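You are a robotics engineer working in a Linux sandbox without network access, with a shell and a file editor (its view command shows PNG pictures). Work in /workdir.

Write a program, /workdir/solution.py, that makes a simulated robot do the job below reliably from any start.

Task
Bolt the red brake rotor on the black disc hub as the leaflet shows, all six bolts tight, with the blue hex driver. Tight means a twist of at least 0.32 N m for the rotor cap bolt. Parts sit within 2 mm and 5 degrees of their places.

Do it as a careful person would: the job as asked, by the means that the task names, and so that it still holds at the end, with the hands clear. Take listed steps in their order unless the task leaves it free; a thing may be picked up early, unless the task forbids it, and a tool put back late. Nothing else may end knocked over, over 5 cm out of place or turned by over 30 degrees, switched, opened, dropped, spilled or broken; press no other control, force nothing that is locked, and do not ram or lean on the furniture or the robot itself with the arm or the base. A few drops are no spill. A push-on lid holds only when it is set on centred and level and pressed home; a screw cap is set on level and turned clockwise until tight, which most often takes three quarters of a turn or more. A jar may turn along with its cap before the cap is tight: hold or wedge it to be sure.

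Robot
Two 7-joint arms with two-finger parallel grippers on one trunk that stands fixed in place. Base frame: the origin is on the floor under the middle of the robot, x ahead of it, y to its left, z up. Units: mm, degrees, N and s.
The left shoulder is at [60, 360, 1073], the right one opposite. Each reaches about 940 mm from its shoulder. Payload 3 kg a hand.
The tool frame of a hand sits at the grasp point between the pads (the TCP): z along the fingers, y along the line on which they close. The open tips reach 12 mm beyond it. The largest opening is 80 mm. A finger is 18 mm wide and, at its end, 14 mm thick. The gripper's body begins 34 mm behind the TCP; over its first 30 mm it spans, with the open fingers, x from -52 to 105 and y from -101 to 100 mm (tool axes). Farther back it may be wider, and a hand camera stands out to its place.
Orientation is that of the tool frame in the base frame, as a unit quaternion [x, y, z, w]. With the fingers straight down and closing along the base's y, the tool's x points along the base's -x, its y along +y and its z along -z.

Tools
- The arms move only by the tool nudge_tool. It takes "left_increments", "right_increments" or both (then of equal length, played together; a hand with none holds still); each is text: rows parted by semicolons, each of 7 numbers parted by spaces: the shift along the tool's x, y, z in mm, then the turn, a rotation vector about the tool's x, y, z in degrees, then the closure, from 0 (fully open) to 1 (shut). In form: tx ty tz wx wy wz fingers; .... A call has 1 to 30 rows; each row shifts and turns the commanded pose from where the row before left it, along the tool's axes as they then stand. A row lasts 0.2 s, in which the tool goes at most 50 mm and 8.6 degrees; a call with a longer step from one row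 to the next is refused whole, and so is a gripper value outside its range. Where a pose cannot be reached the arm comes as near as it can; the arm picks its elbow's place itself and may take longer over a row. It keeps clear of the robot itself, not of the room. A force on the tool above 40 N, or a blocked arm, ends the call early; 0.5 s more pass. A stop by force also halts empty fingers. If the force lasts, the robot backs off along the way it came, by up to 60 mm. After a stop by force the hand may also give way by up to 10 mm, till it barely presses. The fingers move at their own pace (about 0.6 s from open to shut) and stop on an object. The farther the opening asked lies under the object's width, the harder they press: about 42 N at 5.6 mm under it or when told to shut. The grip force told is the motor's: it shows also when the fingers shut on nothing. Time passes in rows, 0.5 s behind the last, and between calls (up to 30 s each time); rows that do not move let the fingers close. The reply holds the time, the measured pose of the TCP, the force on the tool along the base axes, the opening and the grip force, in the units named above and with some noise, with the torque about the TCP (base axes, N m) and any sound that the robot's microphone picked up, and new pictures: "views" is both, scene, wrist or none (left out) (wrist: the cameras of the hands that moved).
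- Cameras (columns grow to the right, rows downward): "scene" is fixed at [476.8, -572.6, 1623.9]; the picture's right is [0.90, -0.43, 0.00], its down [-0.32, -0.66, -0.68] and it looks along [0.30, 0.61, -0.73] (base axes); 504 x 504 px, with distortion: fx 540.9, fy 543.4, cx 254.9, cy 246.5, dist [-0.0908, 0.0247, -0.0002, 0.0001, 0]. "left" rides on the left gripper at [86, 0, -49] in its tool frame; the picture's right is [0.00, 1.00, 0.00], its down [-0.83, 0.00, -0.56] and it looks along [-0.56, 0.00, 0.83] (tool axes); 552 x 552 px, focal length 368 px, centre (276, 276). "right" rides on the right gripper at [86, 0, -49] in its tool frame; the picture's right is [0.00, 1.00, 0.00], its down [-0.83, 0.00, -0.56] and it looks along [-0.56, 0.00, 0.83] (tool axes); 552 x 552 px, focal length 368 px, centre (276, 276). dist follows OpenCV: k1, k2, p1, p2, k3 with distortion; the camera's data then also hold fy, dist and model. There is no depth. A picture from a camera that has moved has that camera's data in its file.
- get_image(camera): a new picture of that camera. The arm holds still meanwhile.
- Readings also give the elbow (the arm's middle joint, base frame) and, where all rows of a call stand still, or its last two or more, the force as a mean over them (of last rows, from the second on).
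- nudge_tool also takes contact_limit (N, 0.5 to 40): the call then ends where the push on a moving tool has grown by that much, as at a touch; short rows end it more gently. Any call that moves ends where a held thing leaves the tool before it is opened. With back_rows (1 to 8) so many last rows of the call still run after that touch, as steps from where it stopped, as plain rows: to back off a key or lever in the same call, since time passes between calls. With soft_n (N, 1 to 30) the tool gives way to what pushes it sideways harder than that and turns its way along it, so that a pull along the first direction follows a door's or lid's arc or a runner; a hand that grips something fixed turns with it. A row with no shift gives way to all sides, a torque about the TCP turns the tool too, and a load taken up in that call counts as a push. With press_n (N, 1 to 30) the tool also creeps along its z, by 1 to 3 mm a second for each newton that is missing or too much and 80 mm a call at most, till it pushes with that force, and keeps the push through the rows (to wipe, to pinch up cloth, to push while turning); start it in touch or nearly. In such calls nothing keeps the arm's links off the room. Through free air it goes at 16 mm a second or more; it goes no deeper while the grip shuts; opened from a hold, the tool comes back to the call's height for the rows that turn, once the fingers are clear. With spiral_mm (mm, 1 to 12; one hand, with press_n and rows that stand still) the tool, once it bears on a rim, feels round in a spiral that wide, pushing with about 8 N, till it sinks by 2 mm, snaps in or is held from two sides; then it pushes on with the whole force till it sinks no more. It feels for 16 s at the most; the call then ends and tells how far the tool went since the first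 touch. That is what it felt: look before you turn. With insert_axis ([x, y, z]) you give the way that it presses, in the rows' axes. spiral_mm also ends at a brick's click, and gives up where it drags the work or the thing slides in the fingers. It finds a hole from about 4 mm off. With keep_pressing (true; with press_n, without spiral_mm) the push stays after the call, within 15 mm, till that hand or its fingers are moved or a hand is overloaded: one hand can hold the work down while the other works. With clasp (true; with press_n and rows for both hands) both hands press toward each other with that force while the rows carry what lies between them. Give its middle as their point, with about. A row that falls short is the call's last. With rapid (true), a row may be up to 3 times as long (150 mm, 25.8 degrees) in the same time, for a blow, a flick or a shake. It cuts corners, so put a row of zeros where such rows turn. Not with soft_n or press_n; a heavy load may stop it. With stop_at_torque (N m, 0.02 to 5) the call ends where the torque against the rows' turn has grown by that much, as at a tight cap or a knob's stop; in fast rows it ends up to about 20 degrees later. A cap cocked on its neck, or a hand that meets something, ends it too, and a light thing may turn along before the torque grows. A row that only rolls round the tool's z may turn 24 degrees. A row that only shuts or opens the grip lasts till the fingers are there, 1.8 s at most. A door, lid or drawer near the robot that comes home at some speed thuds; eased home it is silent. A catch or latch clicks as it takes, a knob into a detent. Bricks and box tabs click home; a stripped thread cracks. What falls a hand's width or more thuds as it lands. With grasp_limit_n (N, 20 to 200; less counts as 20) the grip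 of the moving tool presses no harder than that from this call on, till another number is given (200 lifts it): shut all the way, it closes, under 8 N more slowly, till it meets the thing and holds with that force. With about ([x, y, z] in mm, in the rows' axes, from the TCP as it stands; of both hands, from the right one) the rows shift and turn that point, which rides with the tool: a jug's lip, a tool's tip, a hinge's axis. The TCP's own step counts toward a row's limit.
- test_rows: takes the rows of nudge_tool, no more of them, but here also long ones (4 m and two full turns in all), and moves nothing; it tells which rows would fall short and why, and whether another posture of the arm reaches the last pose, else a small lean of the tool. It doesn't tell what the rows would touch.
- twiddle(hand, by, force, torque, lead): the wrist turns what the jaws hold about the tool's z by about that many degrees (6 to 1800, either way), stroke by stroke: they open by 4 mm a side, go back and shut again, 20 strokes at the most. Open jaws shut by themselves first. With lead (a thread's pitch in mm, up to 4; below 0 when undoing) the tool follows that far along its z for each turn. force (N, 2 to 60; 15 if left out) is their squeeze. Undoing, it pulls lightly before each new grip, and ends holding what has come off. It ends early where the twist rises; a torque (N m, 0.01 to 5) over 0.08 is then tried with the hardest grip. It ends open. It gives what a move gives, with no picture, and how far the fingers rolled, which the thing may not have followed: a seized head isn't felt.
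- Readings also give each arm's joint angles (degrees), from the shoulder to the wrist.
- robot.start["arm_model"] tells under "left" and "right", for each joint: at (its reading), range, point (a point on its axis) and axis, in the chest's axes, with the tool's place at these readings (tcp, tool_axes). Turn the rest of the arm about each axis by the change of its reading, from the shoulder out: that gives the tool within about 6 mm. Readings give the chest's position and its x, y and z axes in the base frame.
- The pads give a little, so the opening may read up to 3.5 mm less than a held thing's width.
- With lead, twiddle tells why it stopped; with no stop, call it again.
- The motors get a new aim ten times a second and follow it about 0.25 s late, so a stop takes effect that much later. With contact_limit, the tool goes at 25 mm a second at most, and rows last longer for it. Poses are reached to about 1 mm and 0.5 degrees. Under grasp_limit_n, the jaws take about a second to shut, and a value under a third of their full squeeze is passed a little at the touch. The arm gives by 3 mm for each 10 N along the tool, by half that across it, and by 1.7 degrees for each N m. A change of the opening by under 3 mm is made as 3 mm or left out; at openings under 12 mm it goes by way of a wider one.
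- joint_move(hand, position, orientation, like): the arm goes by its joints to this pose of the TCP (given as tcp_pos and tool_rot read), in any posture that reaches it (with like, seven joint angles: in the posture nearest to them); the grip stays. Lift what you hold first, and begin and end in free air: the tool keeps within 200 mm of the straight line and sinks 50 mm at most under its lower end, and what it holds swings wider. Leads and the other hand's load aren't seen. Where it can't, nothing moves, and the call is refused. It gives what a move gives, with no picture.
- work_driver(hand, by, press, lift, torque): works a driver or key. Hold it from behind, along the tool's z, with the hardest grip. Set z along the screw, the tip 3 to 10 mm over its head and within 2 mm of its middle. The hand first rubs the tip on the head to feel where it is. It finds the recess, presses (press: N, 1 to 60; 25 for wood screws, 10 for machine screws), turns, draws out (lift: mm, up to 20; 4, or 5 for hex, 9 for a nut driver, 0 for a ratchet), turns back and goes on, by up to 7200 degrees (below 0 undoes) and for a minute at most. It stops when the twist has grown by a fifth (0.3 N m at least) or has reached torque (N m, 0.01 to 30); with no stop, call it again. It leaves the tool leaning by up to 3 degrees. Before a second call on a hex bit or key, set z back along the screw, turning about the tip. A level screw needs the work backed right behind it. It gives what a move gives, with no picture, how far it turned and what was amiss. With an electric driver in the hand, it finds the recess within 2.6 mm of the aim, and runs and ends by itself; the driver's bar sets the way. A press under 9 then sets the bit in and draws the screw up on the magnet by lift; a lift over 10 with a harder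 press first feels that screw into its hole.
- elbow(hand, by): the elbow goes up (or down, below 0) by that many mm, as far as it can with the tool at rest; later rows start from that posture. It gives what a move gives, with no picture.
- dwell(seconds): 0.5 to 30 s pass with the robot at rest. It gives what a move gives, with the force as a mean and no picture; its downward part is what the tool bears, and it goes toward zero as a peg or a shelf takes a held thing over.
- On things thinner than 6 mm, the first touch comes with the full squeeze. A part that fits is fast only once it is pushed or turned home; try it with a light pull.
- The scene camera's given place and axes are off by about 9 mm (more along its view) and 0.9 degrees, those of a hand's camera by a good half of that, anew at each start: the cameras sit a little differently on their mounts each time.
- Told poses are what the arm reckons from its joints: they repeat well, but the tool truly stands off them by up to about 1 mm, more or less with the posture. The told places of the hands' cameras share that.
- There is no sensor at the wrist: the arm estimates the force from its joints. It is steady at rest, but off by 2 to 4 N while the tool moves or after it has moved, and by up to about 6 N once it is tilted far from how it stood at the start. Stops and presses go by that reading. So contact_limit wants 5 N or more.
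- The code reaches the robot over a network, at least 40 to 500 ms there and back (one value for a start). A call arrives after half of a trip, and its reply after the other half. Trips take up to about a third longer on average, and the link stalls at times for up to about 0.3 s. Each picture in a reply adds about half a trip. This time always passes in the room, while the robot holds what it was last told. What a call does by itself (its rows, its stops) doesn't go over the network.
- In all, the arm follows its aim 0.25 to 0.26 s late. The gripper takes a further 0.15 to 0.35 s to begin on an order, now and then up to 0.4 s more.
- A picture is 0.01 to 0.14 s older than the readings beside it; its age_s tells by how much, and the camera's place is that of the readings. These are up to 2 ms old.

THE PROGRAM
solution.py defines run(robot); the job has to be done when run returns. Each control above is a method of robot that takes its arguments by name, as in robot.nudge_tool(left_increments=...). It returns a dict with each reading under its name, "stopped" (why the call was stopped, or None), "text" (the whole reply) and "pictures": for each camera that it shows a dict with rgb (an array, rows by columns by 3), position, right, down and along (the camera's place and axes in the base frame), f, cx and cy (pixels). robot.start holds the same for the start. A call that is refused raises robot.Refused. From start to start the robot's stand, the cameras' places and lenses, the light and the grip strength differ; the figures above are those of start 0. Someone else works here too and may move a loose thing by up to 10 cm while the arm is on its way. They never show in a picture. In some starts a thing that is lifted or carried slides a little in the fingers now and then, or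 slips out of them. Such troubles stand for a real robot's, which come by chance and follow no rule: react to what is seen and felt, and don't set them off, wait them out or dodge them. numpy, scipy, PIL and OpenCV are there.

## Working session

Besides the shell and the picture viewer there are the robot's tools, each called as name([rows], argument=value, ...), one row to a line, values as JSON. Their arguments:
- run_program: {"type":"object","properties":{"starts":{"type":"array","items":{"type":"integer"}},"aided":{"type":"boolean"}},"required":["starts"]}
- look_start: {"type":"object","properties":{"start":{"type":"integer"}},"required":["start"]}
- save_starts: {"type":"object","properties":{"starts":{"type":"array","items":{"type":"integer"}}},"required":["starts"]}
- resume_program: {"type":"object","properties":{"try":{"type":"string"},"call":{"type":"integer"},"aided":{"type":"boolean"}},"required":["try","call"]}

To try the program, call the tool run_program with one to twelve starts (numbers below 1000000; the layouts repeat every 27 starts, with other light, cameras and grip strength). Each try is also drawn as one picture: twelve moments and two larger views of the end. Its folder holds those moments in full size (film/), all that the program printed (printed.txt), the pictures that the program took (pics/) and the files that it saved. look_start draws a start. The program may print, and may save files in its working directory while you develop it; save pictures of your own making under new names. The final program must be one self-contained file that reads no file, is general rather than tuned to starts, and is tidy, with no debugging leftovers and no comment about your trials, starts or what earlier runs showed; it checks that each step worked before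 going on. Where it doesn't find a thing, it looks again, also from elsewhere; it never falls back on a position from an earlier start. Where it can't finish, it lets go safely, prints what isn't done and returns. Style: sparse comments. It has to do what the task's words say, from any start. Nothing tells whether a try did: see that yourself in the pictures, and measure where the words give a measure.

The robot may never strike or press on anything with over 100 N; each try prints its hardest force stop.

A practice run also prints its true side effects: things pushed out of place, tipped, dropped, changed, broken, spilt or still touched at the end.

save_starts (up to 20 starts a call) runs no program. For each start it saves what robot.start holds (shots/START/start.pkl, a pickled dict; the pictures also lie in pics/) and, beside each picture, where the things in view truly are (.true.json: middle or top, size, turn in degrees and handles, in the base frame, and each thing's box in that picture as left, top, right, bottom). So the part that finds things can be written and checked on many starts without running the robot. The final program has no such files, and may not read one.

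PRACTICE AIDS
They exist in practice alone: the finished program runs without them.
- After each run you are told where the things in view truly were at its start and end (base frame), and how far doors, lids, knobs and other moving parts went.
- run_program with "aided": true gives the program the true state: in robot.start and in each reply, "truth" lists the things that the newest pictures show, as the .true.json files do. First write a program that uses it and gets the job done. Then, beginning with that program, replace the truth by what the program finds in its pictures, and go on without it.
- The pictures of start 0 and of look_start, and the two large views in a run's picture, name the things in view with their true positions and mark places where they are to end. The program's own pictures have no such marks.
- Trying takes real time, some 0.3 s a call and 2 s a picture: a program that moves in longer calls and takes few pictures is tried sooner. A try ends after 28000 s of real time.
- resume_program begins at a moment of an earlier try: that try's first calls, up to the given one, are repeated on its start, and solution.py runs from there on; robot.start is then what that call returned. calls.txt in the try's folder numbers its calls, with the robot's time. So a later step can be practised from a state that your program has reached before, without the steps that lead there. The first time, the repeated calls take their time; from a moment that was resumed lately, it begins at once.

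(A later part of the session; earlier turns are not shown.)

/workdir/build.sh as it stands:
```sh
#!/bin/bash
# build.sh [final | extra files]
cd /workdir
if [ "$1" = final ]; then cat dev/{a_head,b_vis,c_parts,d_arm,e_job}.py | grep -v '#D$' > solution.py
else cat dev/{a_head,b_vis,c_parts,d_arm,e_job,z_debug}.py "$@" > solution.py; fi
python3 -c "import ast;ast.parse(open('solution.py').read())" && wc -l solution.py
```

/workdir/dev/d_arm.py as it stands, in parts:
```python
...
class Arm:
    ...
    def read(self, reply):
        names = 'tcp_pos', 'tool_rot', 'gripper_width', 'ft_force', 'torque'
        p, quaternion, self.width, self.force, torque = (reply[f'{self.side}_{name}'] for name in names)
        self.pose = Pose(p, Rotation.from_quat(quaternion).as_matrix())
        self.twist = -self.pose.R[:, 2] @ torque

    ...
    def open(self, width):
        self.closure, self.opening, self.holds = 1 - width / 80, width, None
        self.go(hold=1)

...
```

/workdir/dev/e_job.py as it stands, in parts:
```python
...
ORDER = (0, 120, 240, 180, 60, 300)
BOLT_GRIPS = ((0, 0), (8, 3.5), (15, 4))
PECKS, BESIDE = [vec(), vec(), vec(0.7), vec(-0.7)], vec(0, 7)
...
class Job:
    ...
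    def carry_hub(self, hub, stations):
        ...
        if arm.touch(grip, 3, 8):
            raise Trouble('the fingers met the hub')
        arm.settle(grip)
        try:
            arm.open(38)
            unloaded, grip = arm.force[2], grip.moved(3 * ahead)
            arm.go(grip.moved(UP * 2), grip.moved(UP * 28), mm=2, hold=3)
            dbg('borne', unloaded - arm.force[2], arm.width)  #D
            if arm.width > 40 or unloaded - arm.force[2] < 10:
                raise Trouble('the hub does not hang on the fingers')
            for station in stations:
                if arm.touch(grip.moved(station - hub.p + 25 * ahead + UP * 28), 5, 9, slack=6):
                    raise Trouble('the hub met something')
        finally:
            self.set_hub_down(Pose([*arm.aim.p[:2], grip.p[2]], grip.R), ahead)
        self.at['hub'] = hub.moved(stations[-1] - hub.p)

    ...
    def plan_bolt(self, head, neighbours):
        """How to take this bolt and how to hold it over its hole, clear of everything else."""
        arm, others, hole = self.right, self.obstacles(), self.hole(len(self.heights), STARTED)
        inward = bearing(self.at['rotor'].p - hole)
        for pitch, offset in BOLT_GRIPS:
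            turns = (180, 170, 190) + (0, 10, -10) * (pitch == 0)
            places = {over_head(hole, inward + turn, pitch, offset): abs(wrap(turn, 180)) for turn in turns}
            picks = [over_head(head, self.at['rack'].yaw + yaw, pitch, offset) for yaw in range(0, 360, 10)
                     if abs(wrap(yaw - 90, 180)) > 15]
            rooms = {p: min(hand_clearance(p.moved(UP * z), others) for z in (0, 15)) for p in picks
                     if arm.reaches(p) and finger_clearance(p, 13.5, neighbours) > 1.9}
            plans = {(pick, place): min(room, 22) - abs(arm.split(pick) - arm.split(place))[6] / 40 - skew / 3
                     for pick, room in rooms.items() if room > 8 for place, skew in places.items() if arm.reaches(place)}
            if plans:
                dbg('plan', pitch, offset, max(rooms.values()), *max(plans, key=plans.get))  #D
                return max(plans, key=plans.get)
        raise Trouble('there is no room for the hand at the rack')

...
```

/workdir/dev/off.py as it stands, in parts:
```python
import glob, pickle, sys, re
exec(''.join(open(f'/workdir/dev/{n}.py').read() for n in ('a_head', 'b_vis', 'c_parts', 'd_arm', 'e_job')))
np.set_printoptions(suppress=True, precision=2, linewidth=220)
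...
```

```bash
cd /workdir; grep -H "borne" runs/03[2-7]*/trace.txt | awk '{printf "%s %s %s | ", substr($1,6,12), $(NF-1), $NF} END {print ""}'; for r in 036_start133 037_start140 033_start123 035_start126; do echo == $r; n=$(grep -n "borne" runs/$r/trace.txt | head -1 | cut -d: -f1); sed -n "$((n-9)),$((n+12))p" runs/$r/trace.txt | grep -v TRUE | cut -c1-175; done
```

```text
032_start104 20.10 37.50 | 032_start112 20.50 36.80 | 032_start112 21.00 38.40 | 032_start113 20.20 38.10 | 032_start114 20.40 38.00 | 032_start116 19.00 38.40 | 032_start118 21.20 38.10 | 032_start119 20.00 38.00 | 032_start119 19.60 38.00 | 032_start121 19.80 38.00 | 033_start123 17.10 38.00 | 033_start123 21.00 38.60 | 033_start124 20.40 38.20 | 033_start126 19.70 37.70 | 033_start128 19.00 38.20 | 033_start129 20.90 38.00 | 033_start131 19.50 37.90 | 033_start132 20.10 37.80 | 033_start133 21.00 37.60 | 033_start134 19.50 38.40 | 034_start121 20.10 38.60 | 034_start123 20.30 37.30 | 034_start129 20.80 38.00 | 034_start132 23.50 38.20 | 034_start133 21.40 37.20 | 035_start121 19.80 38.00 | 035_start123 18.00 37.50 | 035_start126 19.70 37.80 | 035_start129 19.90 38.00 | 035_start132 21.60 38.20 | 035_start133 21.00 38.40 | 036_start123 23.00 38.00 | 036_start129 19.60 38.00 | 036_start132 21.30 38.20 | 036_start133 21.20 42.60 | 036_start133 19.70 38.40 | 037_start140 20.50 43.90 | 037_start141 19.90 38.10 | 037_start143 20.70 38.10 | 037_start145 17.80 39.80 | 037_start146 20.40 37.90 | 
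== 036_start133
  33   68.0 place [707.16  -0.5  930.57] 5.66
  34   70.2     r go 1 <816.19 -49.71 1018.13 y-126.62 t10.35> e [ 0.09  0.19 -0.2 ] f [0.80 0.90 -2.00] tw -0.07 w 80.20 g 0.10  
  35   73.5     r go 11 <793.39 -48.11 931.43 y-156.96 t39.99> e [-0.18  0.48 -0.09] f [2.20 2.00 -2.90] tw -0.23 w 80.20 g 0.10  
  36   73.5     look 14 e [-0.21  0.1  -0.02] [ 0.15  0.01 -0.  ] bias [ 0.78 -0.6   0.16]
  36   73.5 seen hub <836.68 -30.40 930.57 y-29.89 t0.00> 0.52 moved [0.53 0.1  0.  ] tried 0
  37   78.4     r go 16 <820.78 -37.40 897.26 y-156.96 t39.99> e [ 0.06 -0.22  0.22] f [2.60 1.50 0.20] tw -0.10 w 80.20 g 0.10  
  38   79.8     r go 2 <820.78 -37.40 897.56 y-157.04 t39.98> e [ 0.06 -0.22  0.52] f [2.60 1.40 0.60] tw -0.09 w 80.20 g 0.10  
  39   81.8     r go 1 <820.78 -37.40 897.56 y-157.04 t39.98> e [ 0.06 -0.22  0.52] f [2.50 1.30 0.40] tw -0.09 w 38.40 g 0.10  
  40   86.5     r go 18 <824.38 -35.70 917.76 y-157.19 t39.77> e [ 0.89  0.31 -7.28] f [2.30 0.60 -20.80] tw 0.04 w 42.60 g 17.30  
  40   86.5 borne 21.20 42.60
  41   92.1     r go 23 <804.38 -47.30 903.76 y-157.78 t40.31> e [0. 0. 0.] f [-2.50 -3.90 -8.70] tw -0.21 w 35.30 g 9.00 stopped in row 22 (right hand): the held thing left t
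  42   94.1     r go 5 <800.18 -48.90 898.26 y-157.06 t40.42> e [ 2.46 -1.94  2.22] f [2.60 -5.60 -7.10] tw -0.16 w 38.80 g 3.40  
  43   95.7     r go 3 <799.18 -48.60 898.56 y-157.31 t40.10> e [ 1.46 -1.64  2.52] f [1.50 -7.10 -3.90] tw -0.07 w 39.10 g 3.10  
  44   97.3     r go 3 <799.08 -48.40 898.46 y-157.30 t40.20> e [ 1.36 -1.44  2.42] f [2.10 -7.90 -2.20] tw -0.07 w 39.10 g 3.80  
  45   98.9     r go 3 <797.98 -47.90 898.26 y-156.65 t39.97> e [ 0.26 -0.94  2.22] f [1.80 -7.60 2.10] tw -0.15 w 39.50 g 4.20  
  46  100.5     r go 3 <794.38 -45.50 895.76 y-156.79 t39.75> e [-3.34  1.46 -0.28] f [-8.50 -8.40 0.10] tw -0.26 w 38.80 g 2.10  
  47  103.7     r go 1 <794.98 -46.30 899.26 y-157.23 t40.01> e [-2.74  0.66  3.22] f [1.90 0.30 -0.10] tw -0.22 w 80.20 g 0.00  
  48  107.1     r go 12 <768.18 -53.80 927.16 y-156.61 t39.61> e [-2.91  4.47 -3.36] f [1.00 -0.50 -0.30] tw -0.24 w 80.20 g 0.10  
  48  107.1 ##### TROUBLE the hub does not hang on the fingers
  48  107.1 ===== trouble
  49  107.1         NOW red brake rotor [810.00 140.00 838.00] -70.00 0 [837.00 839.00]
  49  107.1         NOW black disc hub [824.00 -50.00 877.00] -89.00 0 [809.00 945.00]
== 037_start140
  36   56.5     look 14 e [ 0.   -0.31 -0.11] [-0.1  -0.08  0.1 ] bias [-0.5  -0.67  0.17]
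  36   56.5 seen hub <785.16 21.60 930.53 y-29.91 t0.00> 0.51 moved [0.67 1.01 0.  ] tried 0
  37   61.1     r go 16 <771.00 13.33 897.37 y-152.09 t40.08> e [0. 0. 0.] f [0.10 0.80 -1.50] tw -0.16 w 79.90 g 0.10 stopped in row 16 (right hand): the force on the tool ch
  38   62.0     r go 1 <770.00 13.13 897.37 y-152.10 t39.97> e [ 0.19 -0.41  0.37] f [1.10 1.80 -2.30] tw -0.12 w 79.90 g 0.10  
  39   63.0     r go 2 <770.10 13.03 897.37 y-152.10 t39.97> e [ 0.29 -0.51  0.37] f [0.90 1.70 -2.30] tw -0.12 w 79.90 g 0.10  
  40   64.3     r go 3 <769.70 13.93 896.47 y-152.44 t40.09> e [-0.11  0.39 -0.53] f [1.00 1.00 -1.60] tw -0.09 w 79.90 g 0.10  
  41   65.5     r go 3 <769.80 13.93 896.47 y-152.44 t40.09> e [-0.01  0.39 -0.53] f [1.10 1.30 -1.60] tw -0.08 w 79.90 g 0.00  
  42   66.8     r go 1 <769.50 14.13 896.47 y-152.15 t40.00> e [-0.31  0.59 -0.53] f [1.30 0.60 -1.80] tw -0.08 w 38.40 g 0.00  
  43   71.0     r go 18 <774.10 15.23 917.77 y-151.94 t39.39> e [ 1.63  0.3  -7.23] f [0.40 0.40 -22.30] tw -0.09 w 43.90 g 27.50  
  43   71.0 borne 20.50 43.90
  44   76.8     r go 23 <752.60 5.53 906.87 y-151.79 t40.27> e [0. 0. 0.] f [-2.90 -0.20 -5.10] tw 0.13 w 38.40 g 1.70 stopped in row 23 (right hand): the held thing left the 
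  45   78.6     r go 6 <745.50 5.43 898.77 y-152.06 t40.29> e [-2.18  3.52  2.77] f [-6.60 4.50 -5.00] tw 0.17 w 39.10 g 3.60  
  46   79.8     r go 3 <746.10 4.63 897.87 y-152.06 t40.29> e [-1.58  2.72  1.87] f [-8.00 5.50 -4.20] tw 0.04 w 39.40 g 4.20  
  47   81.0     r go 3 <746.20 4.33 897.17 y-151.83 t40.30> e [-1.48  2.42  1.17] f [-9.20 6.50 -3.50] tw 0.08 w 39.40 g 4.10  
  48   82.9     r go 1 <746.40 3.83 897.57 y-152.21 t40.37> e [-0.54  0.71  0.98] f [0.70 0.00 -1.00] tw -0.14 w 79.90 g 0.10  
  49   86.0     r go 12 <724.60 -15.27 927.47 y-152.85 t39.40> e [ 2.52 -3.72 -3.  ] f [2.00 1.40 -3.00] tw -0.19 w 79.90 g 0.00  
== 033_start123
  33   48.6 place [706.72   1.22 930.81] 5.37
  34   49.7     r go 1 <816.05 -48.26 1017.49 y-126.91 t11.00> e [ 0.11  0.25 -0.02] f [0.30 0.60 1.30] tw -0.20 w 80.00 g 0.00  
  35   52.5     r go 10 <792.95 -47.46 931.29 y-156.78 t40.13> e [-0.21 -0.51 -0.46] f [0.70 1.50 3.70] tw -0.08 w 80.00 g 0.10  
  36   52.5     look 14 e [-0.21 -0.37 -0.51] [ 0.06 -0.18  0.12] bias [0.66 0.01 0.07]
  36   52.5 seen hub <836.58 -28.38 930.81 y-29.85 t0.00> 0.49 moved [0.86 0.4  0.  ] tried 0
  37   56.3     r go 16 <820.46 -35.39 898.17 y-156.78 t40.13> e [-0.18 -0.2   0.89] f [0.10 1.70 4.10] tw -0.07 w 80.00 g 0.00  
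  38   57.3     r go 2 <820.46 -35.49 898.47 y-156.78 t40.13> e [-0.18 -0.3   1.19] f [0.30 1.90 4.00] tw -0.08 w 80.00 g 0.10  
  39   58.4     r go 1 <820.26 -35.29 898.27 y-156.47 t39.71> e [-0.38 -0.1   0.99] f [0.30 1.80 1.40] tw -0.05 w 38.20 g 0.10  
  40   62.5     r go 18 <825.26 -33.59 920.47 y-157.30 t39.71> e [ 1.87  0.42 -4.81] f [-1.40 1.40 -15.70] tw -0.43 w 38.00 g 0.20  
  40   62.5 borne 17.10 38.00
  41   67.5     r go 22 <718.06 -24.69 921.07 y-157.44 t39.72> e [ 1.54 -0.1  -4.21] f [4.80 0.20 -16.10] tw -0.51 w 38.00 g 0.10  
  42   69.2     r go 6 <715.86 -1.59 926.47 y-157.33 t40.05> e [0. 0. 0.] f [-4.90 0.00 -8.40] tw -0.18 w 37.70 g 0.20 stopped in row 6 (right hand): the force on the tool cha
  43   70.2     r go 2 <715.96 6.11 926.97 y-156.77 t39.96> e [-0.56  0.7   1.69] f [-6.40 -2.00 -4.50] tw -0.42 w 37.70 g 0.10  
  44   75.3     r go 23 <699.76 -9.89 908.77 y-157.27 t39.97> e [ 5.31 -5.87  3.49] f [4.20 -7.60 -1.80] tw -0.25 w 39.80 g 4.50  
  45   76.9     r go 5 <695.96 -13.49 903.67 y-157.55 t40.27> e [ 5.19 -7.9   7.39] f [-1.10 -13.50 4.70] tw -0.19 w 40.50 g 5.70  
  46   78.2     r go 4 <694.16 -12.79 901.77 y-157.57 t40.45> e [ 3.39 -7.2   5.49] f [-2.40 -17.60 7.80] tw -0.25 w 41.40 g 8.50  
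  47   79.6     r go 4 <687.06 -1.49 895.27 y-156.63 t39.94> e [-3.71  4.1  -1.01] f [-10.00 -8.60 4.00] tw -0.34 w 38.40 g 1.30  
  48   82.1     r go 1 <686.96 0.31 899.27 y-157.86 t40.56> e [-1.96  3.85  3.49] f [-4.50 -1.60 -2.70] tw -0.45 w 79.80 g 0.00  
  49   83.7     r go 12 <682.46 -2.59 900.57 y-156.27 t39.84> e [0. 0. 0.] f [-4.20 0.70 -0.80] tw -0.25 w 79.60 g 0.10 stopped in row 5 (right hand): the force on the tool ch
  50   86.2     r go 10 <664.06 -17.69 929.27 y-156.44 t39.37> e [-0.11 -0.74 -1.49] f [-0.40 0.90 1.50] tw -0.07 w 79.80 g 0.00  
  50   86.2 ===== move_hub
  51   89.3     r go 13 <402.56 -398.69 1152.77 y-179.54 t0.26> e [2.56 1.31 2.77] f [0.40 1.30 1.50] tw -0.17 w 79.80 g 0.20  
== 035_start126
  35   56.9     r go 10 <695.72 -2.87 930.75 y-150.64 t39.89> e [ 0.17 -0.27  0.2 ] f [0.40 0.00 0.10] tw 0.14 w 80.00 g 0.00  
  36   56.9     look 14 e [ 0.16 -0.27  0.35] [-0.09 -0.04 -0.  ] bias [0.82 0.32 0.23]
  36   56.9 seen hub <736.76 20.35 929.60 y-29.90 t0.00> 0.63 moved [0.88 0.28 0.  ] tried 0
  37   61.0     r go 16 <722.32 12.32 895.63 y-150.64 t39.89> e [ 0.67  0.47 -0.45] f [0.10 -1.70 0.30] tw 0.07 w 80.00 g 0.00  
  38   62.0     r go 2 <722.12 12.12 895.43 y-150.64 t39.89> e [ 0.47  0.27 -0.65] f [-0.10 -1.60 0.40] tw 0.07 w 80.00 g 0.10  
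  39   63.3     r go 3 <722.12 12.12 895.43 y-150.64 t39.89> e [ 0.47  0.27 -0.65] f [-0.10 -1.70 0.40] tw 0.06 w 80.00 g 0.10  
  40   64.5     r go 3 <721.12 11.42 896.13 y-150.64 t39.89> e [-0.53 -0.43  0.05] f [0.80 -1.60 1.60] tw 0.07 w 80.00 g 0.10  
  41   66.0     r go 1 <721.12 11.32 896.13 y-150.64 t39.89> e [-0.26 -0.31  0.02] f [0.80 -1.70 1.50] tw 0.07 w 37.60 g 0.00  
  42   70.2     r go 18 <725.92 13.62 917.53 y-150.64 t39.73> e [ 1.66  0.3  -6.55] f [-0.20 -0.30 -18.20] tw 0.07 w 37.80 g 0.90  
  42   70.2 borne 19.70 37.80
  43   71.9     r go 5 <707.72 25.32 918.13 y-150.64 t39.73> e [ 1.55  0.03 -5.95] f [1.20 -1.70 -18.40] tw 0.06 w 37.80 g 0.70  
  44   73.3     r go 4 <707.52 44.02 918.13 y-150.64 t39.73> e [ 1.35  0.73 -5.95] f [-0.20 -1.90 -19.10] tw 0.01 w 37.80 g 1.00  
  45   78.6     r go 23 <687.62 33.12 898.93 y-150.68 t39.75> e [ 2.37  1.59 -5.15] f [2.20 -0.70 -17.10] tw -0.12 w 37.80 g 1.00  
  46   80.3     r go 5 <682.52 30.42 895.23 y-150.66 t40.13> e [0.76 0.85 0.15] f [0.30 -1.40 2.40] tw 0.14 w 37.60 g 0.00  
  47   81.6     r go 3 <682.42 30.32 894.73 y-150.66 t40.13> e [ 0.66  0.75 -0.35] f [0.30 -1.30 2.40] tw 0.15 w 37.60 g 0.10  
  48   82.8     r go 3 <682.22 29.52 894.73 y-150.66 t40.13> e [ 0.46 -0.05 -0.35] f [0.20 -1.00 2.10] tw 0.15 w 37.60 g 0.10  
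  49   84.6     r go 1 <682.22 29.42 894.73 y-150.66 t40.13> e [ 0.23 -0.12 -0.18] f [0.20 -0.90 2.10] tw 0.15 w 80.00 g 0.00  
  50   87.6     r go 12 <656.22 15.12 929.63 y-150.66 t40.13> e [-0.33 -0.27  0.08] f [1.50 -1.10 1.10] tw 0.04 w 80.00 g 0.00  
  50   87.6 ===== move_hub
  51   90.8     r go 13 <399.72 -400.58 1150.23 y-179.66 t0.32> e [-0.28 -0.58  0.23] f [0.60 0.40 2.20] tw -0.03 w 80.00 g 0.10  
  52   94.1     l go 13 <674.98 36.85 1018.05 y-176.80 t7.93> e [ 0.29  0.01 -1.04] f [-0.70 -0.20 0.30] tw -0.03 w 80.00 g 0.10  
  53   94.1     look 15 e [ 0.48 -0.04 -0.95] [0.26 0.08 0.01] bias [-0.12 -0.78 -0.01]
```

```bash
cd /workdir; cat > dev/ed.py <<'E'
def sub(f, a, b):
    f = '/workdir/dev/' + f + '.py'
    s = open(f).read(); assert s.count(a) == 1, (f, a, s.count(a)); open(f, 'w').write(s.replace(a, b))
E
python3 - <<'E'
exec(open('/workdir/dev/ed.py').read())
sub('e_job', "for pitch, offset in BOLT_GRIPS:", "for least, pitch, offset in BOLT_GRIPS:")
sub('e_job', "if room > 8 for place", "if room > least for place")
sub('e_job', "BOLT_GRIPS = ((0, 0), (8, 3.5), (15, 4))", "BOLT_GRIPS = [(least, *grip) for least in (8, 4) for grip in ((0, 0), (8, 3.5), (15, 4))]")
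sub('e_job', "if arm.width > 40 or unloaded - arm.force[2] < 10:", "if arm.width > 46 or unloaded - arm.force[2] < 12:")
E
./build.sh
```

```text
1289 solution.py
```

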